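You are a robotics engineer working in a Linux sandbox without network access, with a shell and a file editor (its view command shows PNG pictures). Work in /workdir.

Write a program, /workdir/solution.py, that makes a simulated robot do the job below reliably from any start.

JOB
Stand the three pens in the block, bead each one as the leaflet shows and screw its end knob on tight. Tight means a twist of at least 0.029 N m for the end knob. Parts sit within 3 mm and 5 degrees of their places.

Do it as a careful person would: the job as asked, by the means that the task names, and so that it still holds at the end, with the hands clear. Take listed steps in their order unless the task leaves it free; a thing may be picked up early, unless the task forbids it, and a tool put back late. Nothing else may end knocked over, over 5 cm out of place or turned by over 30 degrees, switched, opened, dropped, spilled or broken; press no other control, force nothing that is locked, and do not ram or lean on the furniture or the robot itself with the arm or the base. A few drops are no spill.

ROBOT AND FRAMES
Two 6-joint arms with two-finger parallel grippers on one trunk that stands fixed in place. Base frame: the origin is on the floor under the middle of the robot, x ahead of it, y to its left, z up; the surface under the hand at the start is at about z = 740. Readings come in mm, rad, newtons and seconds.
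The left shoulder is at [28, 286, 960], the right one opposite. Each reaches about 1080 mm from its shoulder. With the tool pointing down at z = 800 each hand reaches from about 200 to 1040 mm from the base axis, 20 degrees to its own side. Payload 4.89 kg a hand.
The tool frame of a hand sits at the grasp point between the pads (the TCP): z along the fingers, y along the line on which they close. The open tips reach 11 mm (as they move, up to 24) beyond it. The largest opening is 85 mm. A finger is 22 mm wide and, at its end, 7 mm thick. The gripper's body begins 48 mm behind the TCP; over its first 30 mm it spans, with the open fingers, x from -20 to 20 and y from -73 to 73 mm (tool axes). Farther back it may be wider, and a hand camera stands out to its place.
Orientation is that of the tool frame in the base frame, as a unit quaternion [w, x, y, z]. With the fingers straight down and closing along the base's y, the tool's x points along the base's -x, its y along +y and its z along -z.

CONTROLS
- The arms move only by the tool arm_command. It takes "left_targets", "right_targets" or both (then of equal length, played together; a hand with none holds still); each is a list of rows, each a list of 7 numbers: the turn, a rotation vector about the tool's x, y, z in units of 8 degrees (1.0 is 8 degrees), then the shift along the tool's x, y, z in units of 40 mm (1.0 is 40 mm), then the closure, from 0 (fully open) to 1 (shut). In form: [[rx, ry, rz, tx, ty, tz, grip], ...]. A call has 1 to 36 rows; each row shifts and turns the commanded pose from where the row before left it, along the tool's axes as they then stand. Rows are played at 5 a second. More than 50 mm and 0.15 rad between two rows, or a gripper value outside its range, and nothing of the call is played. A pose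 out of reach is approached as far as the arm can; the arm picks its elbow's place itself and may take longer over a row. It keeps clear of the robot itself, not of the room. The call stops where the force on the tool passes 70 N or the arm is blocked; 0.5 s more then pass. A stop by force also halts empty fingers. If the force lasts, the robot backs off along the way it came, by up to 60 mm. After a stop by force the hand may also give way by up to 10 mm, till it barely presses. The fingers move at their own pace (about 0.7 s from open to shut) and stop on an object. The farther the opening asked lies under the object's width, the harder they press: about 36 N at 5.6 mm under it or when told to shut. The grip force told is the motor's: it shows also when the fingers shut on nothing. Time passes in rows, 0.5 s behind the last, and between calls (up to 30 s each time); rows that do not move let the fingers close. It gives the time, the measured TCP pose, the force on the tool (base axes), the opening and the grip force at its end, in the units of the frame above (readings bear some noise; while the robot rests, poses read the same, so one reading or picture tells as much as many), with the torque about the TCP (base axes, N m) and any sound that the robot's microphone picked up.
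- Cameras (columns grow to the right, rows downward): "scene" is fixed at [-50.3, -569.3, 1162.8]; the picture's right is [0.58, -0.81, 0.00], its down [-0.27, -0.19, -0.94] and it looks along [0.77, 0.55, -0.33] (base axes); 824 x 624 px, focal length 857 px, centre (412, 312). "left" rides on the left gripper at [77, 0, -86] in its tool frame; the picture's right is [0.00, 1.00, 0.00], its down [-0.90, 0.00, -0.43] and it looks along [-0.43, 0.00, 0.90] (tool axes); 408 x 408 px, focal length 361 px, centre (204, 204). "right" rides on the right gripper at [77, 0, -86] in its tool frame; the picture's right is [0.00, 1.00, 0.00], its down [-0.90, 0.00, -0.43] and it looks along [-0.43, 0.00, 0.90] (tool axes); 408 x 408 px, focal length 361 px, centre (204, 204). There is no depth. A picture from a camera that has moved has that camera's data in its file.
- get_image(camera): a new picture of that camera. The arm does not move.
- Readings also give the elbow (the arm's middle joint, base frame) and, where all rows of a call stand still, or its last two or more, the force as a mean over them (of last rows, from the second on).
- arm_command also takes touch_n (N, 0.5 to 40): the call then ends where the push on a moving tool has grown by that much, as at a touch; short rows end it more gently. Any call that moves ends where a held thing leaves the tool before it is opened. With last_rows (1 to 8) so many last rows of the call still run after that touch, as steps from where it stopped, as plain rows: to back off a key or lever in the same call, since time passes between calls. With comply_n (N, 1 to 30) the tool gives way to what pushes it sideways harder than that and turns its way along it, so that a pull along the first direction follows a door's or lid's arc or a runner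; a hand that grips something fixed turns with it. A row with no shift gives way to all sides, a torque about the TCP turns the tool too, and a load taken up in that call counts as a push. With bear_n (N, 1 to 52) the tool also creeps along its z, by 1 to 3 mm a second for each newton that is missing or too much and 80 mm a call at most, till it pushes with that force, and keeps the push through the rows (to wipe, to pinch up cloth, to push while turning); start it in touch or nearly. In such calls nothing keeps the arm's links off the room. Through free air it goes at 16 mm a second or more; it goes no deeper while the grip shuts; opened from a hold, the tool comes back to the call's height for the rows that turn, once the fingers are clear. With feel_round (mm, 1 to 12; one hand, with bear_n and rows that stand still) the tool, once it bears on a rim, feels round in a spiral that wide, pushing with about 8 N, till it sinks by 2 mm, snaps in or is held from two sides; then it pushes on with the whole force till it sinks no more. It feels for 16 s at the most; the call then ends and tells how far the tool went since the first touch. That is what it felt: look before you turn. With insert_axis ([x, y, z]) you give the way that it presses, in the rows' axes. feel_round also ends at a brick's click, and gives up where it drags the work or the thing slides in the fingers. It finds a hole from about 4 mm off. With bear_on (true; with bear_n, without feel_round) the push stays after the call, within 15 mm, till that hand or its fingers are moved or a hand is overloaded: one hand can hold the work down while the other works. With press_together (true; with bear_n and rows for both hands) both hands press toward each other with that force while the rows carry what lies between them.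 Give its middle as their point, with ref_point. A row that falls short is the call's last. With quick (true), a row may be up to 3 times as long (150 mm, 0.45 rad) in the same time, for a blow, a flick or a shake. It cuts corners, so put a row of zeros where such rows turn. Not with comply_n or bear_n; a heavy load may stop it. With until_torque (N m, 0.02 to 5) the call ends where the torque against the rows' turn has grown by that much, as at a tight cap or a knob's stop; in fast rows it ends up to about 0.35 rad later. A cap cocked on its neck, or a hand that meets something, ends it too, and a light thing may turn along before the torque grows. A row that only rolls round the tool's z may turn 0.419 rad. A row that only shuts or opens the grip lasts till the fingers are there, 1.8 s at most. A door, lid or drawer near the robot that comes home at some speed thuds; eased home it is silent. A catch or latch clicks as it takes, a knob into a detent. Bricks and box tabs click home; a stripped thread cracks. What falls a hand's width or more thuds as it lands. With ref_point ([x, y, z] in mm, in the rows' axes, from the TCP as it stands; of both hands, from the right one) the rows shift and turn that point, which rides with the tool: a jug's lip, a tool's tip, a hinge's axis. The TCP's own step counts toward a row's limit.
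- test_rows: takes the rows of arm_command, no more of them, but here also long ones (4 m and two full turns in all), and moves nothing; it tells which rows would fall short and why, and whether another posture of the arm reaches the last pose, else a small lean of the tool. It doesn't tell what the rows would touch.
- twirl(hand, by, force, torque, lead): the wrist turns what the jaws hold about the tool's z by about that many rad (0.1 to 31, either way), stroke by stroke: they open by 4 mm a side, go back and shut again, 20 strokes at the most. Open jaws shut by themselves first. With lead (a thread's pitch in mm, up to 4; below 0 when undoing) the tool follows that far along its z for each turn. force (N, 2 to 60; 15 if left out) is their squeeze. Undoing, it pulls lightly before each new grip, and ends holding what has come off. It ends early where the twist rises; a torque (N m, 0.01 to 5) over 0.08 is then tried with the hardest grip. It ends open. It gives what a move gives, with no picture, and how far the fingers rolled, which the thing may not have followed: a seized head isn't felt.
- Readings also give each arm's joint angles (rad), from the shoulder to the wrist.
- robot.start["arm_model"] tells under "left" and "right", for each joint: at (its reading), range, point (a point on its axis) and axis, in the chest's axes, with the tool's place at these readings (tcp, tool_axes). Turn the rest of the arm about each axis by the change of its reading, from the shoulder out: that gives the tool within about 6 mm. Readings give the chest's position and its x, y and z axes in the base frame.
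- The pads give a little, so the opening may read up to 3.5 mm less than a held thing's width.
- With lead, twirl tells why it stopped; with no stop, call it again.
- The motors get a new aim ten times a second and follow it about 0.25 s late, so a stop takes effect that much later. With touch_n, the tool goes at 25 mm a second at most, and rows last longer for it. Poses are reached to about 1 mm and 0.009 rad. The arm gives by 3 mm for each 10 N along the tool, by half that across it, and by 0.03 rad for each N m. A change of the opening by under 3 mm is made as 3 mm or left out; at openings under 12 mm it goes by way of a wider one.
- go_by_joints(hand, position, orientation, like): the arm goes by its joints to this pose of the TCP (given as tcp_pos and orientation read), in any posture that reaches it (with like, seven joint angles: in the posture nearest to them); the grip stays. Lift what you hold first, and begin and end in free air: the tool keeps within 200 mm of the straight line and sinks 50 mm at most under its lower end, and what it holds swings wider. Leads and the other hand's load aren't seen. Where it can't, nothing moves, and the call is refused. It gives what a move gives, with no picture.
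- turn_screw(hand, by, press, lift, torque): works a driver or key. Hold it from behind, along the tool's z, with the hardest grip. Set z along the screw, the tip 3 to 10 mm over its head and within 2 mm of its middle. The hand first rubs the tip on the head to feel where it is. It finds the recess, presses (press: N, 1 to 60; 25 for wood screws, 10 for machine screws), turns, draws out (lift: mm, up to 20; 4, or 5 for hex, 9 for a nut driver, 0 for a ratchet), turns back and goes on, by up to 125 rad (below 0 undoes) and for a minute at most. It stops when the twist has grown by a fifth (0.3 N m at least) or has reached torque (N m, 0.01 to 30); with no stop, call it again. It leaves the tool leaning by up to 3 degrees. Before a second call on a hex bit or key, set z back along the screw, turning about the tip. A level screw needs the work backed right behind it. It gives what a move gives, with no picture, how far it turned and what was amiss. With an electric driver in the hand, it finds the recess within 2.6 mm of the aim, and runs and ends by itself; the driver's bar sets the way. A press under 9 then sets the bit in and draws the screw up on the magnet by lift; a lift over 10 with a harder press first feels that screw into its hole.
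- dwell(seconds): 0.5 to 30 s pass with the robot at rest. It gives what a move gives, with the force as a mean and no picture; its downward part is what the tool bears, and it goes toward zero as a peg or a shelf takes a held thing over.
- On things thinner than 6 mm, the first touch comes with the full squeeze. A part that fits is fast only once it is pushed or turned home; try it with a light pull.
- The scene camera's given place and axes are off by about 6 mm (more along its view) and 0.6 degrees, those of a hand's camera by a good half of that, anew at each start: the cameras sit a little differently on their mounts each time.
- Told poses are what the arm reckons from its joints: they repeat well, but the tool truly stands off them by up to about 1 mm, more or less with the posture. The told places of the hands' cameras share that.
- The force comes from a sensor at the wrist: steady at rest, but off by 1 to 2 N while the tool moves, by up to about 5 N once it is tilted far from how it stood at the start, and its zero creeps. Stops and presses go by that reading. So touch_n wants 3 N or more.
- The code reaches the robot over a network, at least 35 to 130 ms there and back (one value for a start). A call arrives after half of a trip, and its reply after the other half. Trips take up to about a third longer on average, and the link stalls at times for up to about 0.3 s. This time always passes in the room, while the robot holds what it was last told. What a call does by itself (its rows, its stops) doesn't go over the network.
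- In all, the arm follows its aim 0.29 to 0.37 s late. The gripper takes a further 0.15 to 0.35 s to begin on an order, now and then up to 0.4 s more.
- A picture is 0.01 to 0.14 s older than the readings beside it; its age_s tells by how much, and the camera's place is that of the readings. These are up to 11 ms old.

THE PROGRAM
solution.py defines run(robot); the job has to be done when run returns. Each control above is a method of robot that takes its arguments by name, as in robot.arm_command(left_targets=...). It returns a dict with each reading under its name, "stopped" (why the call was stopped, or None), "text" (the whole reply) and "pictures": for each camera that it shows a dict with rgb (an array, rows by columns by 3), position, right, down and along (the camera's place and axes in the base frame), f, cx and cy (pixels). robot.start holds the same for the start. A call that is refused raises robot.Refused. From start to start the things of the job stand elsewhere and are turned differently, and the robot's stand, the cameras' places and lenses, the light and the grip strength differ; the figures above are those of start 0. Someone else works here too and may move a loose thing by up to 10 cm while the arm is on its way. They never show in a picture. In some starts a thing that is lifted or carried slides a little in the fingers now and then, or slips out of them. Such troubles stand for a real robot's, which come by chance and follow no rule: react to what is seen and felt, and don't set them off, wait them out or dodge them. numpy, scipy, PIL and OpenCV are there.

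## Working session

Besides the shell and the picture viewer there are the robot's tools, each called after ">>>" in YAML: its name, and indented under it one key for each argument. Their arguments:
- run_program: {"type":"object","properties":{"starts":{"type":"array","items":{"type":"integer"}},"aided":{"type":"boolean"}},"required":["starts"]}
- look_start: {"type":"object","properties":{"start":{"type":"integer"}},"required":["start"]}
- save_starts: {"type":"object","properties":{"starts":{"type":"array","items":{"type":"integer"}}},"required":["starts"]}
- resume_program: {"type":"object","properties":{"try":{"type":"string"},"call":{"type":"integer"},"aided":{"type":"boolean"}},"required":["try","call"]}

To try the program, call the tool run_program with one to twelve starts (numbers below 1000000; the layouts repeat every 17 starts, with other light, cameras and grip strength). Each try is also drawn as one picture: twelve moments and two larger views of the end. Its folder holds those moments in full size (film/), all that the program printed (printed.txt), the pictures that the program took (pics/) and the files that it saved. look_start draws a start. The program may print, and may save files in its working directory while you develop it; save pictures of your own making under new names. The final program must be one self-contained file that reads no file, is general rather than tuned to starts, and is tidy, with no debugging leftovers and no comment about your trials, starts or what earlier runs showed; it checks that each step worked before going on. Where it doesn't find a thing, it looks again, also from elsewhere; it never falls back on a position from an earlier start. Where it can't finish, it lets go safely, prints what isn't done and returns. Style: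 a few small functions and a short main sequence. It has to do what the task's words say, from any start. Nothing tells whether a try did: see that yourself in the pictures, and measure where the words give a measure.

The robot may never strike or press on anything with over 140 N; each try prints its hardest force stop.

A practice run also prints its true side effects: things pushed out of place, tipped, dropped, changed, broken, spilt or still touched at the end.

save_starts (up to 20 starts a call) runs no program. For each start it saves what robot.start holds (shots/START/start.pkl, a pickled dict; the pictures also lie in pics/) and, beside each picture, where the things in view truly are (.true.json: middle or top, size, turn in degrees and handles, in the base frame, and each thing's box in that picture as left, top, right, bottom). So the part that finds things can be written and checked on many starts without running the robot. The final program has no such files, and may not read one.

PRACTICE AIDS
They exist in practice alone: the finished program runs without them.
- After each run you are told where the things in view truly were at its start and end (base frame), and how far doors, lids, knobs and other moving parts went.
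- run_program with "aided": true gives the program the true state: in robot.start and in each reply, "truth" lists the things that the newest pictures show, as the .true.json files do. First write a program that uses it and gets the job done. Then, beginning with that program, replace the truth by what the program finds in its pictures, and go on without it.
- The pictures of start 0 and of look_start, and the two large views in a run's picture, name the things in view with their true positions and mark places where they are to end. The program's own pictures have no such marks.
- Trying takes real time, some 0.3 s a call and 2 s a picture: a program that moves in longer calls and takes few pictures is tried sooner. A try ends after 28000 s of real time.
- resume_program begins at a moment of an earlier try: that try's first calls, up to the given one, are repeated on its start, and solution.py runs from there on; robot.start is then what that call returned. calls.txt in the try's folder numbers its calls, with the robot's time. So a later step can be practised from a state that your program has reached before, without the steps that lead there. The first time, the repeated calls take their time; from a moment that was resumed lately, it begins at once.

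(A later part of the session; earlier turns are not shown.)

```bash
cd /workdir && cat src/a_base.py src/c_find.py && cat dev2.py && cat t29.py
```

```text
"""Stand three beadable pens in their block, bead them as the leaflet shows, screw the end knobs tight.

Lengths are in mm and angles in degrees, in the base frame unless said otherwise.
"""
from collections import namedtuple
from contextlib import contextmanager, suppress
from itertools import combinations, product

import cv2
import numpy as np
from scipy.optimize import least_squares
from scipy.spatial.transform import Rotation

# The leaflet: the pens from left to right as seen from the heart, their beads from the bottom up.
LEAFLET = {"pink": ("white", "pink", "purple"),
           "teal": ("yellow", "teal", "black"),
           "black": ("orange", "blue", "green")}
KNOB = "brass"
TIGHT = .029                                     # N m

# Colours as log ratios to a grey ground: lightness, red over green, yellow over blue.
COLOURS = {"white": (.15, 0, .02), "black": (-1., 0, -.03), "blue": (-.35, -.37, -.66),
           "pink": (-.05, .43, .03), "teal": (-.35, -.76, -.39), "orange": (-.3, .48, .77),
           "yellow": (-.1, .115, .85), "green": (-.35, -.5, .26), "purple": (-.25, .26, -.36),
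           "brass": (-.35, .18, .7), "walnut": (-.83, .22, .24)}

X, Y, UP = np.eye(3)
TABLE, MAT_TOP, BLOCK_TOP = 740., 748., 787.
BLOCK_SIZE, MAT_SIZE = np.array([190., 71., 47.]), np.array([270., 230., 9.5])
HOLES = np.outer([-1, 0, 1], 62 * X)
DEPTH = 40.
SEAT = BLOCK_TOP - DEPTH
BARREL, PEN_GRASP, COLLAR, PEN_LENGTH = (14., 80.), 54., 82., 135.    # from the pen's tip
BARREL_MIDDLE = np.mean(BARREL) * UP


class Trouble(Exception):
    """A step did not come out as it should."""


def cheapest(options):
    """The choice of least cost among (cost, choice) pairs, or None."""
    return min(options, key=lambda option: option[0], default=(0, None))[1]


# ---------------------------------------------------------------- geometry

def unit(v):
    return v / np.maximum(np.linalg.norm(v, axis=-1, keepdims=True), 1e-9)


def turn(degrees):
    """The rotation matrix of a rotation vector."""
    return cv2.Rodrigues(np.radians(np.asarray(degrees, float)))[0]


def rotation_vector(axes):
    return Rotation.from_matrix(axes).as_rotvec(degrees=True)


def level(heading):
    """Level unit vectors with these headings."""
    a = np.radians(heading)
    return np.stack([np.cos(a), np.sin(a), 0 * a], -1)


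def bearing(v):
    return np.degrees(np.arctan2(v[1], v[0]))


def slant(v):
    """The angle between a unit vector and the vertical."""
    return np.degrees(np.arccos(np.clip(v[2], -1, 1)))


def leaning(heading, tilt):
    """The rotation that leans the vertical by tilt toward heading."""
    return turn(tilt * level(heading + 90.))


class Pose:
    def __init__(self, p, axes=np.eye(3)):
        self.p, self.axes = np.array(p, float), axes
        self.x, self.y, self.z = axes.T

    def __call__(self, points):
        return self.p + points @ self.axes.T

    def local(self, points):
        return (points - self.p) @ self.axes

    def moved(self, shift, rotation=(0, 0, 0)):
        return Pose(self.p + shift, turn(rotation) @ self.axes)

    def __matmul__(self, other):
        return Pose(self(other.p), self.axes @ other.axes)

    def inverse(self):
        return Pose(self.local(np.zeros(3)), self.axes.T)


class Shape:
    """A convex body, given by its corners. It is narrowest along its y."""

    def __init__(self, points):
        self.points = points
        _, self.width, self.height = np.ptp(points, axis=0)


def lathe(profile, sides=24):
    """A body from (height, radius) pairs about its z."""
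    return Shape(np.vstack([z * UP + r * level(np.arange(sides) * 360 / sides) for z, r in profile]))


def ball(radius, height):
    top = np.arcsin(height / 2 / radius)
    return lathe([(radius * np.sin(a), radius * np.cos(a)) for a in np.linspace(-top, top, 11)])


SMALL, LARGE = ball(7.9, 14), ball(9.9, 18)
HEXAGON = lathe([(-7, 7), (-4, 10), (4, 10), (7, 7)], 6)
KNOB_SHAPE = lathe([(-7, 5), (-3, 5.8), (3, 5.9), (6.2, 4.8), (7, 3.5)])
SHAPES = {"white": SMALL, "black": SMALL, "blue": SMALL, "pink": LARGE, "teal": LARGE, "orange": LARGE,
          "yellow": HEXAGON, "green": HEXAGON, "purple": HEXAGON, KNOB: KNOB_SHAPE}
BLOCK_SHAPE = Shape(BLOCK_SIZE * list(product((-.5, .5), (-.5, .5), (-1, 0))))
BARREL_SHAPE = lathe([(BARREL[0], 5), (BARREL[1], 5)])
FOOT_SHAPE = lathe([(DEPTH, 5), (DEPTH + 16, 5)])    # the barrel just above the block
CONE_SHAPE = lathe([(0, .8), (BARREL[0], 4.6)])
ROD_RADIUS = 1.1
ROD_SHAPE = lathe([(COLLAR + 4, ROD_RADIUS), (PEN_LENGTH, ROD_RADIUS)])


def grid(xs, ys, z=0.):
    x, y = np.meshgrid(xs, ys, indexing="ij")
    return np.stack([x, y, np.full(x.shape, z)], -1)


# ---------------------------------------------------------------- finding things on the table

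CELL = 2.
PLAN = grid(np.arange(300, 1000, CELL), np.arange(-760, 520, CELL))


def mosaic(views, height):
    """The plane at this height seen from above, each place from the view that faces it best."""
    points = PLAN + height * UP
    facing = np.array([view.shows(points) * unit(view.eye - points)[..., 2] for view in views])
    best = facing.argmax(0)
    return sum(view.colours(points) * ((best == k) & (facing[k] > 0))[..., None] for k, view in enumerate(views))


def nearness(points, place, spread):
    """A weight that falls from 1 as the points lie farther from a place on the table."""
    return 1 / (1 + np.sum((points - place)[..., :2] ** 2, -1) / spread ** 2)


def shifted(image, offset):
    return np.roll(image, tuple(-np.round(offset[:2] / CELL).astype(int)), (0, 1))


def best_match(score, headings, height):
    """The pose at which score(axes), a map over the plan, is highest, and that score."""
    peaks = []
    for heading in headings:
        values = score(turn(heading * UP))
        peaks.append((values.max(), values.argmax(), heading))
    value, cell, heading = max(peaks)
    return Pose(PLAN.reshape(-1, 3)[cell] + height * UP, turn(heading * UP)), value


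def find_block(views):
    """The middle of the block's top: three dark holes in a row, each ringed by walnut."""
    plan = mosaic(views, BLOCK_TOP)
    light, wood = cv2.blur(plan[..., 0], (3, 3)), likeness(cv2.blur(plan, (3, 3)), "walnut")
    ring = 11 * level(np.arange(0, 360, 45))
    dark = np.min([shifted(light, d) for d in ring], 0) - light
    holes = cv2.blur(np.sqrt(np.clip(dark, 0, 1.2) * np.mean([shifted(wood, d) for d in ring], 0)), (3, 3))
    block, score = best_match(lambda axes: np.prod([shifted(holes, axes @ d) for d in HOLES], 0),
                              np.arange(0, 180, 2), BLOCK_TOP)
    if score < .2:
        raise Trouble("the block is not in sight")
    return block


def trace_block(views, last):
    """The block's rough pose, from a slab of walnut near its last place; pens may hide its holes."""
    wood = cv2.blur(likeness(mosaic(views, BLOCK_TOP), "walnut"), (3, 3))
    near = np.linalg.norm((PLAN - last.p)[..., :2], axis=-1) < 120

    def score(axes):
        *top, left, right = (sum(shifted(wood, axes @ (x, y, 0)) for x in np.linspace(-90, 90, 10))
                             for y in (-31, -12, 12, 31, -52, 52))
        return near * (sum(top) / 4 - np.maximum(left, right))
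    block, _ = best_match(score, bearing(last.x) + np.arange(-60, 61, 2), BLOCK_TOP)
    return block if abs(block(HOLES) - last(HOLES)).max() > 12 else last


def measure_block(views, rough):
    """The block's pose from its outline in close views, where these show clearly that it has shifted."""
    block, quality = fit_outline(views, rough, [(BLOCK_SHAPE, "walnut")], (5, 5, 0, 0, 0, 3), (25, 15, 10, 7, 4, 3, 2))
    return block if quality > .2 and abs(block(HOLES) - rough(HOLES)).max() > 1.2 else rough


def hole_pixel(view, place):
    """Where the middle of an empty hole near this place is in the picture, or None."""
    patch = grid(*2 * [np.arange(-10, 10.1, .25)])
    ring = level(np.arange(0, 360, 15))
    light = cv2.blur(view.colours(place + patch)[..., 0], (25, 25))
    place = place + patch.reshape(-1, 3)[light.argmin()]
    for _ in range(4):
        wood = np.median(view.colours(place + 8.5 * ring)[:, 0])
        dark = np.clip((.7 - np.exp(view.colours(place + patch)[..., 0] - wood)) / .2, 0, 1)
        dark *= np.linalg.norm(patch, axis=-1) < 7
        place = place + np.tensordot(dark, patch, 2) / (dark.sum() + 1e-9)
    if 70 < dark.sum() / 16 < 115 and view.shows(place + 8 * ring).all():
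        return view.project(place)


def sight_holes(views, block):
    return [(view, hole, pixel) for view in views for hole in HOLES
            if (pixel := hole_pixel(view, block(hole))) is not None]


def calibrate(arm, views, block):
    """Fit the camera's mount and the block's pose to the holes as they are seen from several sides."""
    seen = sight_holes(views, block)

    def misfit(x):
        arm.mount = Pose(x[:3], turn(x[3:6]))
        pose = block.moved(x[6:9], x[9] * UP)
        return np.concatenate([view.project(pose(hole)) - pixel for view, hole, pixel in seen]
                              + [.2 * x / [2.5, 2.5, 4, .25, .25, .25, 9, 9, 1, 5]])
    x = least_squares(misfit, np.zeros(10), loss="soft_l1", f_scale=.3).x
    if len(seen) < 12 or np.median(abs(misfit(x)[:-10])) > .4:
        arm.mount = Pose((0, 0, 0))
        raise Trouble(f"the {arm.name} camera does not see the block's holes well")
    return block.moved(x[6:9], x[9] * UP)


def heart_side(views, block):
    """The block's pose turned so that the heart faces its -y, which puts the leaflet's left pen at -x."""
    patch = grid(np.linspace(-5, 5, 5), np.linspace(-4, 4, 5)).reshape(-1, 3)[:, [0, 2, 1]] - [0, 35.5, 22]
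    votes = []
    for pose in (block, block.moved(0, 180 * UP)):
        for view in views:
            spots = pose(np.array([patch, patch + 35 * X, patch - 35 * X]))
            if unit(view.eye - spots[0, 0]) @ -pose.y > .2 and view.shows(spots).all():
                heart, *beside = np.median(view.colours(spots)[..., 0], 1)
                votes.append((heart - min(beside) > .25) == (pose is block))
    if len(votes) < 2 or abs(np.mean(votes) - .5) < .2:
        raise Trouble("the block's heart is not in sight")
    return block if np.mean(votes) > .5 else block.moved(0, 180 * UP)


def find_mat(views):
    """The middle of the bead mat's top, from its narrow wooden rim."""
    warmth = mosaic(views, MAT_TOP)[..., 2]
    rim = cv2.blur(np.minimum(cv2.morphologyEx(warmth, cv2.MORPH_TOPHAT, np.ones((6, 6))), .2), (2, 2), anchor=(0, 0))
    marks = [np.array(d) * (MAT_SIZE - 5) / 2 for t in np.linspace(-.9, .9, 9)
             for d in ((t, 1, 0), (t, -1, 0), (1, t, 0), (-1, t, 0))]
    mat, score = best_match(lambda axes: sum(shifted(rim, axes @ d) for d in marks) / len(marks),
                            np.arange(0, 180, 1.5), MAT_TOP)
    if score < .07:
        raise Trouble("the bead mat is not in sight")
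    return mat


def find_leaflet(views, least):
    """An x, no less than the given one, that is safely short of where the leaflet's print begins."""
    x, y, _ = np.moveaxis(PLAN, -1, 0)
    ink = cv2.morphologyEx(mosaic(views, TABLE)[..., 0], cv2.MORPH_BLACKHAT, np.ones((9, 9))) > .2
    return max(least, x[ink & (x > least + 10) & (abs(y) < 300)].min(initial=x.max()) - 28)


def find_barrel(views, colour, height, odds):
    """The likeliest middle of a lying pen's barrel as it appears at this height, with its x along the pen."""
    like = cv2.blur(likeness(mosaic(views, height), colour), (3, 3))

    def score(axes):
        line = sum(shifted(like, axes[:, 0] * t) for t in np.linspace(-28, 28, 8)) / 8
        beside = np.maximum(shifted(line, 13 * axes[:, 1]), shifted(line, -13 * axes[:, 1]))
        return odds * (line - beside - .15 * (shifted(like, 40 * axes[:, 0]) + shifted(like, -40 * axes[:, 0])))
    return best_match(score, np.arange(0, 180, 3), height)[0]


def crossing(eyes, points):
    """The point nearest to the rays from these eyes through these points."""
    across = [np.eye(3) - np.outer(d, d) for d in unit(np.array(points) - eyes)]
    return np.linalg.solve(sum(across), sum(a @ eye for a, eye in zip(across, eyes)))


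def pointing(p, z):
    """A pose at p with this z and a level y."""
    return Pose(p, leaning(bearing(z), slant(z)) @ turn(bearing(z) * UP))


def pen_pieces(colour):
    return [(BARREL_SHAPE, colour), (ROD_SHAPE, KNOB), (CONE_SHAPE, KNOB)]


def sight_pen(views, colour, odds):
    """A lying pen's rough pose (at its tip, z toward the rod) from high views."""
    barrel = find_barrel(views, colour, TABLE + 18, odds)
    rod = np.outer(np.arange(COLLAR + 20, PEN_LENGTH - 5, 2), UP)
    ways = [pointing(barrel.p - np.mean(BARREL) * z, z) for z in (barrel.x, -barrel.x)]

    def shine(pen):
        return sum(np.median([likeness(view.colours(pen(rod + d * Y)), KNOB) for d in range(-6, 7)], 1).max()
                   for view in views if view.shows(pen(rod)).all())
    return max(ways, key=shine)


def measure_pen(views, colour, place):
    """The pose of a pen that lies near this place, from close views."""
    barrels = [find_barrel([view], colour, place[2], nearness(PLAN, place, 100)) for view in views]
    half, middle = np.ptp(BARREL) / 2, np.mean(BARREL)
    a, b = (crossing([view.eye for view in views], [q.p + s * np.sign(q.x @ barrels[0].x) * q.x for q in barrels])
            for s in (-half, half))
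    pen = pointing((a + b) / 2 - middle * unit(b - a), unit(b - a))
    pen, _ = fit_outline(views, pen, [(BARREL_SHAPE, colour)], (3, 3, 3, 2, 2, 2), (10, 6, 4))
    (quality, pen), (other, _) = sorted(
        (fit_outline(views, way, pen_pieces(colour), (3, 3, 3, 2, 2, 2))[::-1]
         for way in (pen, pointing(pen(2 * middle * UP), -pen.z))), key=lambda fit: -fit[0])
    if quality < .45 or other > .85 * quality:
        raise Trouble(f"the {colour} pen is not seen clearly")
    return pointing(pen.p, pen.z)


def barrel_shows(view, pen, colour):
    """Whether a good stretch of a pen's barrel is seen at this pose."""
    points = pen(np.outer(np.arange(*BARREL), UP))
    return np.sum(view.shows(points) & (likeness(view.colours(points), colour) > .1)) > 15


def pen_slide(view, pen):
    """How far a held pen has slid toward its tip, from where its barrel meets the brass cone and collar."""
    slides = np.arange(-10, 36, .25)
    heights = np.add.outer(BARREL, [-1, 1]).reshape(4, 1) - slides
    cone, front, back, collar = view.colours(pen(heights[..., None] * UP))[..., 2]
    score = np.convolve(cone - front + collar - back, np.ones(7), "same")
    return slides[score.argmax()]


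def roundness(view, points, radius):
    """How well the picture's edges run round each of these points at this radius, from -1 to 1."""
    light = cv2.GaussianBlur(view.image[..., 0], (0, 0), .7)
    dx, dy = (cv2.Sobel(light, -1, *order, scale=1 / 8) for order in ((1, 0), (0, 1)))
    grain = np.dstack([dx * dx - dy * dy, 2 * dx * dy]) / (dx * dx + dy * dy + .006 ** 2)[..., None]
    headings = np.arange(0, 360, 20)[:, None]
    rim = view.project(points) + radius * view.f / view.told.local(points)[:, 2, None] * level(headings)[..., :2]
    return (view.read(rim, grain) * level(2 * headings)[..., :2]).sum(-1).mean(0)


def blob_scores(view, points):
    """For each kind of part, how much the view looks as if one had its middle at each of these points."""
    middles = view.project(points)
    spokes = view.f / view.told.local(points)[:, 2, None] * level(np.arange(0, 360, 30))[:, None, :2]
    scores = {}
    for shape in set(SHAPES.values()):
        inside, limb, outside = (middles + spokes * (shape.width / 2 + d) for d in (-2.7, -.3, 3.3))
        ground = view.read(outside)
        steps = np.maximum(contrast(view.read(inside), ground), contrast(view.read(limb), ground))
        edge = 1 / np.mean(1 / (.01 + steps), 0)
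        for kind in (kind for kind in SHAPES if SHAPES[kind] is shape):
            like = likeness(view.image, kind)
            spill = 0 if kind == "white" else view.read(outside, like).mean(0)
            scores[kind] = edge * (view.read(inside, like).mean(0) * (1 - spill)) ** 2
    for kind in ("white", "black"):
        scores[kind] *= np.clip(2.5 * roundness(view, points, SMALL.width / 2 - .5) - .6, 0, 1.5)
    return scores


def part_shows(views, kind, pose):
    """Whether the outline and the colour of a part are seen at this pose. White is the table's colour too."""
    fit, quality = fit_outline(views, pose, [(SHAPES[kind], kind)], (.4, .4, .4, 0, 0, 0), (5, 5, 5))
    ring = .3 * SHAPES[kind].width * level(np.arange(0, 360, 30))
    like = min(likeness(view.colours(pose.p + ring @ view.told.axes.T), kind).mean() for view in views)
    return np.linalg.norm(fit.p - pose.p) < 2 and like > .25 and quality > (.42 if kind == "white" else .3)


def spot_parts(views, ground, possible):
    """For each kind of part its likely places as (score, place). ground holds a point for each cell of the plan."""
    points = ground + 7 * UP
    totals, seen = {kind: 0 for kind in SHAPES}, .5
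    for view in views:
        shown = (cv2.erode(view.shows(points).astype("B"), np.ones((9, 9))) > 0) & possible
        seen = seen + shown
        for kind, values in blob_scores(view, points[shown]).items():
            score = np.zeros(shown.shape, "f")
            score[shown] = values
            totals[kind] += shown * (score + cv2.dilate(score, np.ones((3, 3)))) / 2
    places = {}
    for kind, total in totals.items():
        score = total / seen
        peaks = (score == cv2.dilate(score, np.ones((11, 11)))) & (score > .015)
        places[kind] = sorted(zip(score[peaks], points[peaks]), key=lambda found: -found[0])[:6]
    return places


def bore_evidence(views, kind, centre, axes):
    """For each of these axes, how well dark mouths show where that would put the part's bore."""
    ring = level(np.arange(0, 360, 45))
    across = unit(np.cross(axes, (.01, .02, 1)))
    rings = ring[:, :1] * across[:, None] + ring[:, 1:2] * np.cross(axes, across)[:, None]
    evidence = 0
    for view, end in product(views, (-1,) if kind == KNOB else (-1, 1)):
        mouths = centre + end * SHAPES[kind].height / 2 * axes
        facing = np.clip(end * axes @ unit(view.eye - centre) - .1, 0, .5) * 2
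        inner, outer = (view.colours(mouths[:, None] + r * rings)[..., 0] for r in (1.1, 3.3))
        evidence += facing * (np.tanh((np.quantile(outer, .3, axis=1) - inner.mean(1)) / .5) - .2)
    return evidence / len(views)


def likely_bores(views, kind, centre):
    """The ways a loose part's bore may point: the one that looks best, and those in which the part can rest."""
    spiral = np.arange(6000)
    height = 1 - spiral / 3000
    axes = level(spiral * 137.508) * np.sqrt(1 - height ** 2)[:, None] + np.outer(height, UP)
    bores = [axes[bore_evidence(views, kind, centre, axes).argmax()]]
    if SHAPES[kind] not in (SMALL, LARGE):
        lying = product((90, 129) if kind == KNOB else (90,), range(0, 360 if kind == KNOB else 180, 30))
        bores += [leaning(heading, tilt) @ UP for tilt, heading in [(0, 0), *lying]]
    return bores


def measure_part(views, kind, place, upright=False):
    """The pose of a bead or knob near this place, its z along the bore, from close views."""
    shape = SHAPES[kind]
    blob = shape if shape in (SMALL, LARGE) else ball(shape.width / 2 + 1, 13)
    centre = fit_outline(views, Pose(place), [(blob, kind)], (3, 3, 3, 0, 0, 0), (10, 7, 4, 3))[0].p
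    slack = (1, 1, 1) + 3 * (0 if blob is shape else 4 if shape is HEXAGON else .7,)
    bores, fits = [UP] if upright else likely_bores(views, kind, centre), []
    for bore, roll in product(bores, (0, 15, 30, 45) if shape is HEXAGON else (0,)):
        start = pointing(centre, bore).moved(0, roll * bore)
        pose, quality = fit_outline(views, start, [(shape, kind)], slack, (3, 3, 2, 2))
        fits.append((quality + .4 * bore_evidence(views, kind, pose.p, pose.z[None])[0], pose))
    pose = max(fits, key=lambda fit: fit[0])[1]
    if not part_shows(views, kind, pose):
        raise Trouble(f"the {kind} part is not where it seemed to be")
    if kind != KNOB and pose.z[2] < 0:
        pose = pose.moved(0, 180 * pose.x)
    return pose


def measure_rod(views, seat, covered):
    """The pose of the pen that stands at this seat, from the rod above the height that beads cover."""
    def shine(points):
        sides = [[likeness(view.colours(points + d * view.told.x), KNOB) for d in (0, -2.6, 2.6)] for view in views]
        return np.mean([middle - (left + right) / 2 for middle, left, right in sides], 0)
    axes = unit(grid(*2 * [np.arange(-8, 8.1, .4)], PEN_LENGTH).reshape(-1, 3))
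    bare = np.linspace(max(covered + 2, PEN_LENGTH - 25), PEN_LENGTH - 1, 8)
    axis = axes[shine(seat + axes[:, None] * bare[:, None]).mean(1).argmax()]
    rod = lathe([(covered, ROD_RADIUS), (PEN_LENGTH, ROD_RADIUS)])
    pen, quality = fit_outline(views, pointing(seat, axis), [(rod, KNOB)], (.3, .3, .7, .4, .4, 0), (3, 2, 2))
    within, beyond = (shine(pen(np.outer(heights, UP))).mean() for heights in (bare, PEN_LENGTH + np.arange(7, 12)))
    if quality < .3 or within < .1 or beyond > .6 * within:
        raise Trouble("no pen is seen seated in the hole")
    return pen


def measure_lean(views, colour, seat):
    """The pose of a finished pen's knob, and how far it stands to the side of the barrel's foot."""
    knob = measure_part(views, KNOB, seat + PEN_LENGTH * UP, upright=True)
    foot, quality = fit_outline(views, Pose(seat), [(FOOT_SHAPE, colour)], (1.5, 1.5, .5, 0, 0, 0), (5, 4, 3, 2, 2))
    return knob, (knob.p - (foot.p if quality > .25 else seat)) * (1, 1, 0)


def slippage(view, shape, pose):
    """How far a held part's outline is from where it was taken."""
    shifts, scores = np.arange(-9, 9.1, .2), []
    for shift in shifts:
        _, pixels, normals = outline(view, pose.moved(shift * view.tool.x), shape)
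        steps = contrast(view.read(pixels - 1.5 * normals), view.read(pixels + 1.5 * normals))
        scores.append(np.sum(np.minimum(steps, .4) * (view.read(pixels, view.free) > .99)))
    return shifts[np.argmax(scores)]
# ---- lean logging
def _leans():
    T=_S['truth'].get('last') or []
    b=[t for t in T if t['name']=='pen block']
    if not b: return 'no block'
    b=b[0]; a=b['yaw']; c=np.array(b['centre'],float)
    if a is None: return str(b)
    out=[]
    for t in T:
        if t['name']=='end knob' and t['centre'][2]>870:
            d=min((np.array(t['centre'])-c-k*62*level(a) for k in(-1,0,1)),key=lambda d:np.hypot(*d[:2]))
            out.append(f"{np.round(d[:2],1).tolist()}T{t['tilt']}")
    return f"block {c[:2].tolist()} {a} "+' '.join(out)
_ml=measure_lean
def measure_lean(views,colour,seat):
    k,l=_ml(views,colour,seat)
    print(f"  [{_S['calls']} pic{_S['n']}] LEAN {colour} {np.round(l[:2],1).tolist()} |{np.linalg.norm(l):.1f}| foot-seat {np.round((k.p-l-seat)[:2],1).tolist()} q{_S['qs'][-1]:.2f} TRUE {_leans()}")
    return k,l
_rp=right_pen
def right_pen(scene,colour):
    if colour=='pink' and not _S.get('saved'):
        _S['saved']=1; rs=[a.robot for a in scene.arms]
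        st=dict(calls=_S['calls'],block=(scene.block.p,scene.block.axes),mat=(scene.mat.p,scene.mat.axes),back=scene.back,arms=[(a.mount.p,a.mount.axes,a.offset,a.opening) for a in scene.arms])
        pickle.dump(st,open('scene.pkl','wb')); print('SAVED at call',_S['calls'])
    return _rp(scene,colour)
_ck=check_knob
def check_knob(scene,colour):
    _ck(scene,colour); print('  AFTER SCREW',colour,_leans())
from rl import *
ims=[]
for s,ks,colour in ((111,(232,233,234),'black'),(112,(340,341,342),'black'),(104,(218,219,220),'teal')):
    L=load(32,s); V=[view(L[k]) for k in ks]
    T=V[0].truth; kn=[np.array(t['centre'],float) for t in T if t['name']=='end knob']
    aim=crossing([v.eye for v in V],[v.told(np.array([0,0,100.])) for v in V]); k=min(kn,key=lambda q:np.linalg.norm(q-aim))
    seat=np.r_[k[:2],SEAT]
    for v in V:
        im=crop(v,v.project(seat+55*UP),45,4.5,outline(v,Pose(seat),FOOT_SHAPE)[1]); ims.append(np.clip((im/255.)**.6*255,0,255).astype('B'))
sheet(ims,3,'v/a.png')
```

```bash
cd /workdir && cat src/b_view.py src/d_arm.py
```

```text
# ---------------------------------------------------------------- pictures

def finger_points(opening):
    """Points on the outside of the finger at +y, in the tool frame."""
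    inner = opening / 2
    drop = 57 - np.sqrt(57 ** 2 - (inner - 5) ** 2)
    depth, half_x, outer = np.array([(-48, 20, 55 - .6 * inner), (-22, 15, 31), (0, 11.5, 18),
                                     (17, 11, 14), (18, 11, 8), (24, 11, 7)]).T
    rim = np.array([(x, y) for x in np.linspace(-1, 1, 7) for y in np.linspace(0, 1, 4) if abs(x) == 1 or y in (0, 1)])
    return np.vstack([np.c_[rim[:, 0] * np.interp(z, depth, half_x), inner + rim[:, 1] * np.interp(z, depth, outer),
                            np.full(len(rim), z - drop)] for z in (24, 21, 17, 12, 6, 0, -7, -14, -22, -30, -39, -48)])


def opponent(rgb):
    r, g, b = np.moveaxis(rgb, -1, 0)
    return np.stack([(r + g + b) / 3, r - g, (r + g) / 2 - b], -1)


class View:
    """A hand camera's picture in log colours. Its arm's mount is the camera's true pose in the told one."""

    def __init__(self, picture, arm):
        self.arm, self.tool = arm, arm.pose
        self.told = Pose(picture["position"], np.array([picture["right"], picture["down"], picture["along"]]).T)
        self.f, self.centre = picture["f"], np.array([picture["cx"], picture["cy"]]) - .5
        rgb = cv2.GaussianBlur(picture["rgb"].astype("f"), (0, 0), .6) + 12
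        self.free = np.ones(rgb.shape[:2], "f")
        for side in (1, -1):
            finger = self.project(self.tool(finger_points(arm.gap) * [1, side, 1]))
            cv2.fillConvexPoly(self.free, cv2.convexHull(finger.astype("i")), 0)
        self.free = cv2.erode(self.free, np.ones((13, 13)))
        ground = rgb[self.free > 0][::7]
        light, a, b = opponent(np.log(ground)).T
        grey = (np.hypot(a, b) < .4) & (light >= np.quantile(light, .9) - .7)
        rgb /= np.median(ground[grey] if grey.any() else ground, 0)
        self.image, self.linear = opponent(np.log(rgb)), opponent(rgb)

    @property
    def eye(self):
        return self.told(self.arm.mount.p)

    def project(self, points):
        q = self.arm.mount.local(self.told.local(points))
        return self.centre + self.f * q[..., :2] / np.maximum(q[..., 2:], 1)

    def read(self, pixels, image=None):
        """The image's values at these pixel places, zero outside it."""
        image = self.image if image is None else image
        count = pixels.size // 2
        table = np.zeros((count // 256 + 1, 256, 2), "f")
        table.reshape(-1, 2)[:count] = pixels.reshape(-1, 2)
        values = cv2.remap(image, table, None, cv2.INTER_LINEAR).reshape((-1,) + image.shape[2:])
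        return values[:count].reshape(pixels.shape[:-1] + image.shape[2:])

    def colours(self, points):
        return self.read(self.project(points))

    def shows(self, points):
        return self.read(self.project(points), self.free) > .99


def likeness(values, colour):
    """How well these log colours agree with a named colour, from 0 to 1."""
    light, *chroma = COLOURS[colour]
    strength = float(np.hypot(*chroma))
    u, v = np.float32(chroma) / strength
    dl, da, db = np.moveaxis(values - np.float32(COLOURS[colour]), -1, 0)
    if colour == "black":
        dl = np.maximum(dl, 0)
    return np.exp(-.5 * ((dl / (.3 if strength < .1 else .6)) ** 2 + ((da * u + db * v) / (.12 + .2 * strength)) ** 2
                         + ((db * u - da * v) / .1) ** 2))


def contrast(a, b):
    """The difference of two log colours; lightness counts for less, since shadows change it."""
    d = (a - b) ** 2
    return np.sqrt(.25 * d[..., 0] + d[..., 1] + d[..., 2])


def outline(view, pose, shape, count=48):
    """Body points along the shape's outline in a view, with their pixel places and outward normals."""
    pixels = view.project(pose(shape.points))
    order = cv2.convexHull(pixels.astype("f"), returnPoints=False)[:, 0]
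    start, end = order, np.roll(order, -1)
    sides = pixels[end] - pixels[start]
    along = np.r_[0, np.cumsum(np.linalg.norm(sides, axis=1))]
    place = np.interp((np.arange(count) + .5) * along[-1] / count, along, np.arange(len(along)))
    k, share = place.astype(int), place[:, None] % 1
    points = (1 - share) * shape.points[start[k]] + share * shape.points[end[k]]
    return points, view.project(pose(points)), unit(sides[k][:, ::-1] * [1, -1])


def edges(view, pixels, normals, colour, reach):
    """How far along each normal the colour ends, and a weight for each of these edges."""
    steps = np.arange(-reach - 2, reach + 2.01, .5)
    lines = pixels[:, None] + steps[:, None] * normals[:, None]
    like, values = likeness(view.read(lines), colour), view.read(lines, view.linear)
    gate = np.minimum(2 * like[:, :-8] + .02, 1) * np.minimum(1.7 - 1.5 * like[:, 8:], 1)
    strength = contrast(values[:, 5:-3], values[:, 3:-5]) * gate
    steps = steps[4:-4]
    best = (strength * np.exp(-.5 * (steps / reach) ** 2)).argmax(1)
    near = strength ** 3 * (abs(steps - steps[best, None]) < 1.1) + 1e-18
    peak = strength.max(1)
    weight = np.minimum(peak / max(np.median(peak), .01), 1)
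    return near @ steps / near.sum(1), weight * (view.read(pixels, view.free) > .99)


def fit_outline(views, pose, pieces, slack, reaches=(7, 4, 3, 2, 2), axes=np.eye(3)):
    """Move a body of (shape, colour) pieces until their outlines lie on those colours' edges in all views.

    slack is how far it is expected to shift along and turn about each of the axes.
    Returns the pose and the share of the outline that found an edge.
    """
    moves = np.kron(np.eye(2), axes.T) * np.array(slack)[:, None]
    for reach in reaches:
        rows, found = [], []
        for view, (shape, colour) in product(views, pieces):
            points, pixels, normals = outline(view, pose, shape)
            probes = [view.project(pose.moved(d[:3], d[3:])(points)) for d in moves / 20]
            rows.append(np.einsum("knd,nd->nk", probes - pixels, normals) * 20)
            found.append(edges(view, pixels, normals, colour, reach))
        slope, (offset, weight) = np.vstack(rows), np.hstack(found)
        step = np.zeros(6)
        for spread in (reach, reach / 2, .7, .5):
            w = weight / (1 + ((offset - slope @ step) / spread) ** 2)
            step = np.linalg.solve(slope.T * w @ slope + np.eye(6), slope.T * w @ offset)
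        pose = pose.moved(*(step @ moves).reshape(2, 3))
    return pose, np.mean((weight > .15) * np.exp(-.5 * ((offset - slope @ step) / .6) ** 2))


# ---------------------------------------------------------------- the arms

WIDE = 85.                                       # the fingers' largest opening
TIP = 24.                                        # how far the nearly shut fingers reach beyond the TCP
EYE, SIGHT = np.array([77., 0, -86]), np.array([-.43, 0, .903])    # the hand camera, in the tool frame
Load = namedtuple("Load", "kind pose")           # a held part or pen ("pink pen") and its pose in the hand
Posture = namedtuple("Posture", "reachable spin links")


def attitude(spin, tilt=0.):
    """Tool axes: the camera faces the heading spin, and the fingers lean that way by tilt."""
    return leaning(spin, -tilt) @ turn(spin * UP) @ np.diag([-1., 1, -1])


def box_points(*spans):
    """Points about 12 mm apart on the faces of a box given by its three spans."""
    points = np.array(list(product(*(np.linspace(a, b, int((b - a) / 12) + 2) for a, b in spans))))
    return points[np.isclose(points[..., None], np.array(spans)).any((1, 2))]


# The gripper's body, the box on its back, the camera and the wrist, each 3 mm oversize.
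HAND = np.vstack([box_points((-23, 23), (-70, 70), (-88, -48)), box_points((-60, -33), (-21, 21), (-128, -82)),
                  box_points((61, 103), (-17, 17), (-123, -80)),
                  lathe([(z, 41 if z > -150 else 50) for z in range(-290, -80, 18)], 16).points])


class Arm:
    def __init__(self, robot, name, side):
        self.robot, self.name, self.side = robot, name, side
        self.shoulder = np.array([60., 420. * side, 960.])
        self.home = Pose((330, 540 * side, 1060), attitude(0))
        self.mount = Pose((0, 0, 0))
        self.offset = np.zeros(3)                # how far off this arm's own camera places the block
        self.opening, self.load = WIDE, None
        self.note(robot.start)
        self.aim = self.start = self.pose

    def note(self, reply):
        w, *xyz = reply[f"{self.name}_orientation"]
        self.pose = Pose(reply[f"{self.name}_tcp_pos"], Rotation.from_quat([*xyz, w]).as_matrix())
        self.gap, self.twist = reply[f"{self.name}_finger_gap"], reply[f"{self.name}_ft_torque"][2]

    @property
    def away(self):
        return np.linalg.norm(self.aim.p - self.home.p) > 10

    def outward(self, place):
        """The heading of the arm's plane when its wrist is over this place. The wrist rolls 170 either way from it."""
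        d = place - self.shoulder
        return bearing(d) + self.side * np.degrees(np.arcsin(min(1, 134 / np.hypot(*d[:2]))))

    def posture(self, tool):
        """Whether the arm reaches a tool pose, about what spin the wrist's roll gives it, and the links as rods."""
        wrist = tool.p - 242 * tool.z
        heading = self.outward(wrist)
        out, across = level(heading), level(heading + 90)
        knuckle = unit(np.cross(tool.z, across))
        roll = np.degrees(np.arctan2(-tool.y @ knuckle, -tool.x @ knuckle))
        forearm_end = wrist - 100 * knuckle + 127 * self.side * across
        u, v = (forearm_end - self.shoulder) @ out, forearm_end[2] - self.shoulder[2]
        span = np.hypot(u, v)
        rise = np.arctan2(v, u) + np.arccos(np.clip((425 ** 2 + span ** 2 - 392 ** 2) / (850 * span), -1, 1))
        elbow = self.shoulder + 425 * (np.cos(rise) * out + np.sin(rise) * UP)
        links = [(elbow - 150 * self.side * across, elbow, 65), (elbow, forearm_end, 45),
                 (forearm_end, wrist - 100 * knuckle, 48), (wrist - 120 * knuckle, wrist, 48),
                 (wrist - 20 * tool.z, tool(-105 * UP), 42), (tool(EYE - 14 * UP), tool(-100 * UP), 26),
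                 (tool(-100 * UP), tool(10 * UP), 40)]
        supple = 250 < span < 808 and abs(roll) < 160 and abs(tool.z @ across) < .93
        return Posture(supple and forearm_end[2] > TABLE + 100, heading + roll, links)

    def reaches(self, tool):
        return self.posture(tool).reachable

    def line(self, start, end, step=45.):
        """The poses of a straight move that keeps to the wrist's range of roll."""
        ends = []
        for tool in (start, end):
            lean = unit(np.cross(tool.z, UP)) * slant(-tool.z)
            spin, near = bearing(-turn(-lean) @ tool.x), self.posture(tool).spin
            ends.append(np.r_[tool.p, lean, near + (spin - near + 180) % 360 - 180])
        d = ends[1] - ends[0]
        count = int(max(np.linalg.norm(d[:3]) / step, (np.linalg.norm(d[3:6]) + abs(d[6])) / 8)) + 1
        return [Pose(q[:3], turn(q[3:6]) @ attitude(q[6])) for q in np.linspace(*ends, count + 1)[1:]]

    def play(self, path, **options):
        """Move through these poses. Tells whether the touch or twist that the options ask for ended the move."""
        rows = [[*rotation_vector(a.axes.T @ b.axes) / 8, *a.local(b.p) / 40, 1 - self.opening / WIDE]
                for a, b in zip([self.aim] + path, path)]
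        for first in range(0, len(rows), 36):
            targets = {f"{self.name}_targets": np.array(rows[first:first + 36]).tolist()}
            reply = self.robot.arm_command(**targets, **options)
            self.note(reply)
            if stopped := reply["stopped"]:
                self.aim = self.pose
                if not (options and "asked" in stopped):
                    raise Trouble(f"the {self.name} arm {stopped}")
                return True
        miss, skew = self.pose.p - path[-1].p, rotation_vector(self.pose.axes @ path[-1].axes.T)
        share = 1 if np.linalg.norm(miss) > 1.5 else .35
        self.aim = path[-1].moved(share * miss, share * skew)
        return False

    def go(self, *stops):
        """Move straight from pose to pose, come to rest, and make up for a miss at the end."""
        for _ in range(3):
            path = [q for a, b in zip((self.aim,) + stops, stops) for q in self.line(a, b)]
            self.play(path + 2 * path[-1:])
            if np.linalg.norm(self.pose.p - stops[-1].p) <= 1.5:
                return
            stops = stops[-1:]
        raise Trouble(f"the {self.name} arm falls short")

    def feel(self, tool, step, force=3):
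        """Creep to a pose. Tells whether a touch ended the move early."""
        return self.play(self.line(self.aim, tool, step), touch_n=force)

    def roll(self, angle, **options):
        """Turn the tool about its own axis, clockwise as seen from the wrist."""
        steps = np.linspace(0, angle, int(abs(angle) / 21) + 2)[1:]
        return self.play([self.aim @ Pose((0, 0, 0), turn(step * UP)) for step in steps], **options)

    def lift(self, height):
        self.go(self.aim.moved(height * UP))

    def grip(self, opening):
        self.opening = opening
        self.note(self.robot.arm_command(**{f"{self.name}_targets": [6 * [0.] + [1 - opening / WIDE]]}))

    def release(self, opening):
        self.grip(opening)
        self.load = None

    def snap(self):
        return View(self.robot.get_image(camera=self.name)["pictures"][self.name], self)


def arms_apart(first, second):
    """The least gap between two postures' links; the grippers, which come last, may meet."""
    a, b = (np.array([(*p, radius) for start, end, radius in posture.links for p in np.linspace(start, end, 12)])
            for posture in (first, second))
    gaps = np.linalg.norm(a[:, None, :3] - b[:, :3], axis=2) - a[:, None, 3] - b[:, 3]
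    return min(gaps[:-12].min(), gaps[:, :-12].min())


# ---------------------------------------------------------------- what stands where

def box_distance(points, pose, low, high):
    q = pose.local(points)
    q = np.maximum(np.array(low) - q, q - np.array(high))
    return np.linalg.norm(np.maximum(q, 0), axis=-1) + np.minimum(q.max(-1), 0)


def stack_height(beads):
    """How far above the pen's tip these beads end."""
    return COLLAR + sum(SHAPES[kind].height for kind in beads)


class Scene:
    """What is known of the table, and moves that keep clear of it."""

    def __init__(self, robot):
        self.arms = [Arm(robot, "left", 1), Arm(robot, "right", -1)]
        self.block = self.mat = None
        self.mishaps = 0                         # after each one the pictures are taken from other places
        self.back = np.inf                       # the leaflet, which leans back, stands beyond this x
        self.cradles = {}                        # pen colour: its pose as it lay in the rack
        self.lying = {}                          # pen colour: its pose now
        self.filled = set()                      # the colours of the pens that may be in their holes
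        self.standing = {}                       # pen colour: the parts seen on it so far
        self.tight = set()                       # the colours of the pens whose knobs were felt to be tight
        self.loose = {kind: [] for kind in SHAPES}    # likely places as (score, place), the best first
        self.misses = []                         # (kind, place) where a close look did not show the thing

    def other(self, arm):
        return self.arms[arm is self.arms[0]]

    def seat(self, colour, arm=None):
        """Where this pen's tip stands in the block, as an arm places it."""
        return self.block(HOLES[list(LEAFLET).index(colour)] - DEPTH * UP) + (arm.offset if arm else 0)

    def left_over(self, kind):
        """How many parts of a kind still lie loose."""
        taken = [part for parts in self.standing.values() for part in parts]
        taken += [arm.load.kind for arm in self.arms if arm.load]
        return (len(LEAFLET) if kind == KNOB else 1) - taken.count(kind)

    def ground(self, points, margin=0.):
        """The height of the table, mat or block under these points, each grown by the margin."""
        def within(pose, size):
            return (abs(pose.local(points)[..., :2]) < size[:2] / 2 + margin).all(-1)
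        return np.select([within(self.block, BLOCK_SIZE - 6), within(self.mat, MAT_SIZE - 10 - 4 * margin),
                          within(self.mat, MAT_SIZE)], [BLOCK_TOP, MAT_TOP, TABLE + MAT_SIZE[2]], TABLE)

    def room(self, points, but=None, fixed=False):
        """How far each point is from the things on the table, but for the part at a given place, or all loose parts."""
        gaps = [box_distance(points, self.block, BLOCK_SIZE * (-.5, -.5, -1), BLOCK_SIZE * (.5, .5, 0)),
                box_distance(points, self.mat, -MAT_SIZE / 2, MAT_SIZE / 2) + 99 * (points[..., 2] > MAT_TOP - 1)]
        back = self.back if but is None else max(self.back, but[0] + 10)
        gaps.append((back - points[..., 0]) * .94 + (points[..., 2] - TABLE) * .34)
        gaps += [box_distance(points, pen, (low, -27, near), (20, 27, far))
                 for pen in self.cradles.values() for low, near, far in ((15, 0, 101), (-3, 17, 25), (-3, 72, 80))]
        gaps += [box_distance(points, pen, 5 * UP, PEN_LENGTH * UP) - 6 for pen in self.lying.values()]
        for colour in self.filled:
            gaps.append(box_distance(points, Pose(self.seat(colour)), 0 * UP, (PEN_LENGTH - 3) * UP) - 13)
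        for kind in [] if fixed else SHAPES:
            gaps += [np.linalg.norm(points - place, axis=-1) - SHAPES[kind].width / 2 - 2.5
                     for _, place in self.loose[kind][:self.left_over(kind)]
                     if but is None or np.linalg.norm(place - but) > 9]
        return np.min(gaps, 0)

    def hidden(self, view, place):
        """Whether something stands in the line of sight to a place."""
        return self.room(np.linspace(place + 35 * unit(view.eye - place), view.eye), fixed=True).min() < 3

    def clearance(self, tool, opening, but=None, load=None):
        """The hand's least gap to the things on the table, and its least height over the ground."""
        finger = finger_points(opening)
        points = [HAND, finger, finger * (1, -1, 1)]
        if load and load.kind not in SHAPES:
            points.append(load.pose(np.outer(np.arange(-30, PEN_LENGTH + 1, 5), UP)))    # it may slide
        points = tool(np.vstack(points))
        return self.room(points, but).min(), (points[:, 2] - self.ground(points, 2)).min()

    def overhead(self, arm, tool):
        """The pose right above this one in which the hand and its load pass over the pens."""
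        hang = TIP + 3 if slant(-tool.z) < 25 and not (arm.load and arm.load.kind not in SHAPES) else 70
        return tool.moved(max(0, SEAT + PEN_LENGTH + 15 + hang - tool.p[2]) * UP)

    def can_visit(self, arm, tool):
        """Whether the arm can come down to this pose, the end of its forearm keeping clear of the table's things."""
        posture = arm.posture(tool)
        return (posture.reachable and arm.reaches(self.overhead(arm, tool))
                and self.room(np.array(posture.links[2][:2]), fixed=True).min() > 75)

    def travel(self, arm, tool):
        """Bring a hand to a pose, rising on the way no more than it has to."""
        ends = (arm.aim, tool)
        for height in np.linspace(min(end.p[2] for end in ends), max(self.overhead(arm, end).p[2] for end in ends), 6):
            first, last = (end.moved(max(0, height - end.p[2]) * UP) for end in ends)
            if self.mat is None or all(min(self.clearance(q, arm.opening, load=arm.load)) > 6 and arm.reaches(q)
                                       for q in arm.line(first, last, 12)):
                break
        arm.go(first, last, tool)

    def passage(self, arm, tool, other):
        """The stops on an arm's way from home to above a pose, past the other arm's posture, and the least gap."""
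        ways = []
        for rise, swing in product((40, 110, 180, 0), (0, 150, 300)):
            above = self.overhead(arm, tool).moved(rise * UP)
            stops = [arm.home, above.moved(swing * arm.side * Y), above]
            postures = [arm.posture(q) for a, b in zip(stops, stops[1:]) for q in arm.line(a, b)]
            ways.append((stops, min(arms_apart(q, other) if q.reachable else -99 for q in postures)))
            if ways[-1][1] > 45:
                break
        return max(ways, key=lambda way: way[1])

    def park(self, arm):
        other = self.other(arm)
        if arm.away and other.away:
            arm.go(*self.passage(arm, arm.aim, other.posture(other.aim))[0][::-1])
        elif arm.away:
            arm.go(self.overhead(arm, arm.aim), arm.home)

    def call(self, arm):
        """Make way for this arm."""
        self.park(self.other(arm))
        return arm

    def viewpoint(self, arm, target, spin, distance, tilt=0):
        """A clear pose from which the camera faces the target, as (cost, pose), or None."""
        for more, lean in sorted(product((0, 40, 80, 130), (0, 12, 24, 36, 48)), key=lambda m: m[0] + 3 * m[1]):
            axes = leaning(bearing(target - arm.shoulder), -lean) @ attitude(spin, tilt)
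            tool = Pose(target - axes @ (EYE + (distance + more) * SIGHT), axes)
            sight = target + np.outer(np.arange(30, 120, 8), unit(tool(EYE) - target))
            if (self.can_visit(arm, tool) and (self.ground(sight, 10) < sight[:, 2]).all()
                    and min(self.clearance(tool, arm.opening, load=arm.load)) > 5):
                return more + 3 * lean, tool

    def look_around(self, arm, target, distance):
        """Three pictures of a place from sides as far apart as may be."""
        spins = arm.outward(target) + np.arange(-150 + 10 * (self.mishaps % 3), 151, 30)
        options = [(spin, *found) for spin in spins if (found := self.viewpoint(arm, target, spin, distance))]
        if len(options) < 3:
            raise Trouble(f"the {arm.name} hand can't get a look at {np.round(target)}")
        best = min(combinations(options, 3), key=lambda three: sum(
            cost + 25 * abs(spin - arm.outward(target)) / 150 for spin, cost, _ in three) / 400
            + np.linalg.norm(sum(level(spin) for spin, _, _ in three)))
        views = []
        for _, _, tool in best:
            self.travel(arm, tool)
            views.append(arm.snap())
        return views

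    def odds(self, kind, points, usual):
        """How likely a thing is at these points: more so near its usual place, less so where it was sought in vain."""
        doubts = [1 - .6 * nearness(points, place, 30) for missed, place in self.misses if missed == kind]
        astray = (points[..., 0] > self.back) | (self.ground(points, 20) == BLOCK_TOP) & (kind not in SHAPES)
        return nearness(points, usual, 300) * np.prod(doubts, 0) * np.where(astray, .4, 1)

    @contextmanager
    def seeking(self, kind, place):
        """Note it when a close look at this place does not show the thing."""
        try:
            yield
        except Trouble:
            self.misses.append((kind, place))
            raise

    def notice(self, views):
        """Bring the likely places of loose parts up to date where these pictures show the table."""
        def shown(place):
            return sum(view.shows(place + 12 * level(np.arange(0, 360, 90))).all() for view in views) > 1
        ground = PLAN + self.ground(PLAN)[..., None] * UP
        possible = self.room(ground + 8 * UP, but=(self.back + 120) * X, fixed=True) > 5
        for kind, found in spot_parts(views, ground, possible).items():
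            found = [(score * self.odds(kind, place, self.mat.p), place) for score, place in found]
            kept = [old for old in self.loose[kind]
                    if not shown(old[1]) and all(np.linalg.norm(old[1] - new[1]) > 15 for new in found)]
            self.loose[kind] = sorted(kept + found, key=lambda entry: -entry[0])

    def forget(self, kind, place):
        self.loose[kind] = [entry for entry in self.loose[kind] if np.linalg.norm(entry[1] - place) > 12]

    def remember(self, kind, place):
        self.forget(kind, place)
        self.loose[kind].insert(0, (1., place))
```

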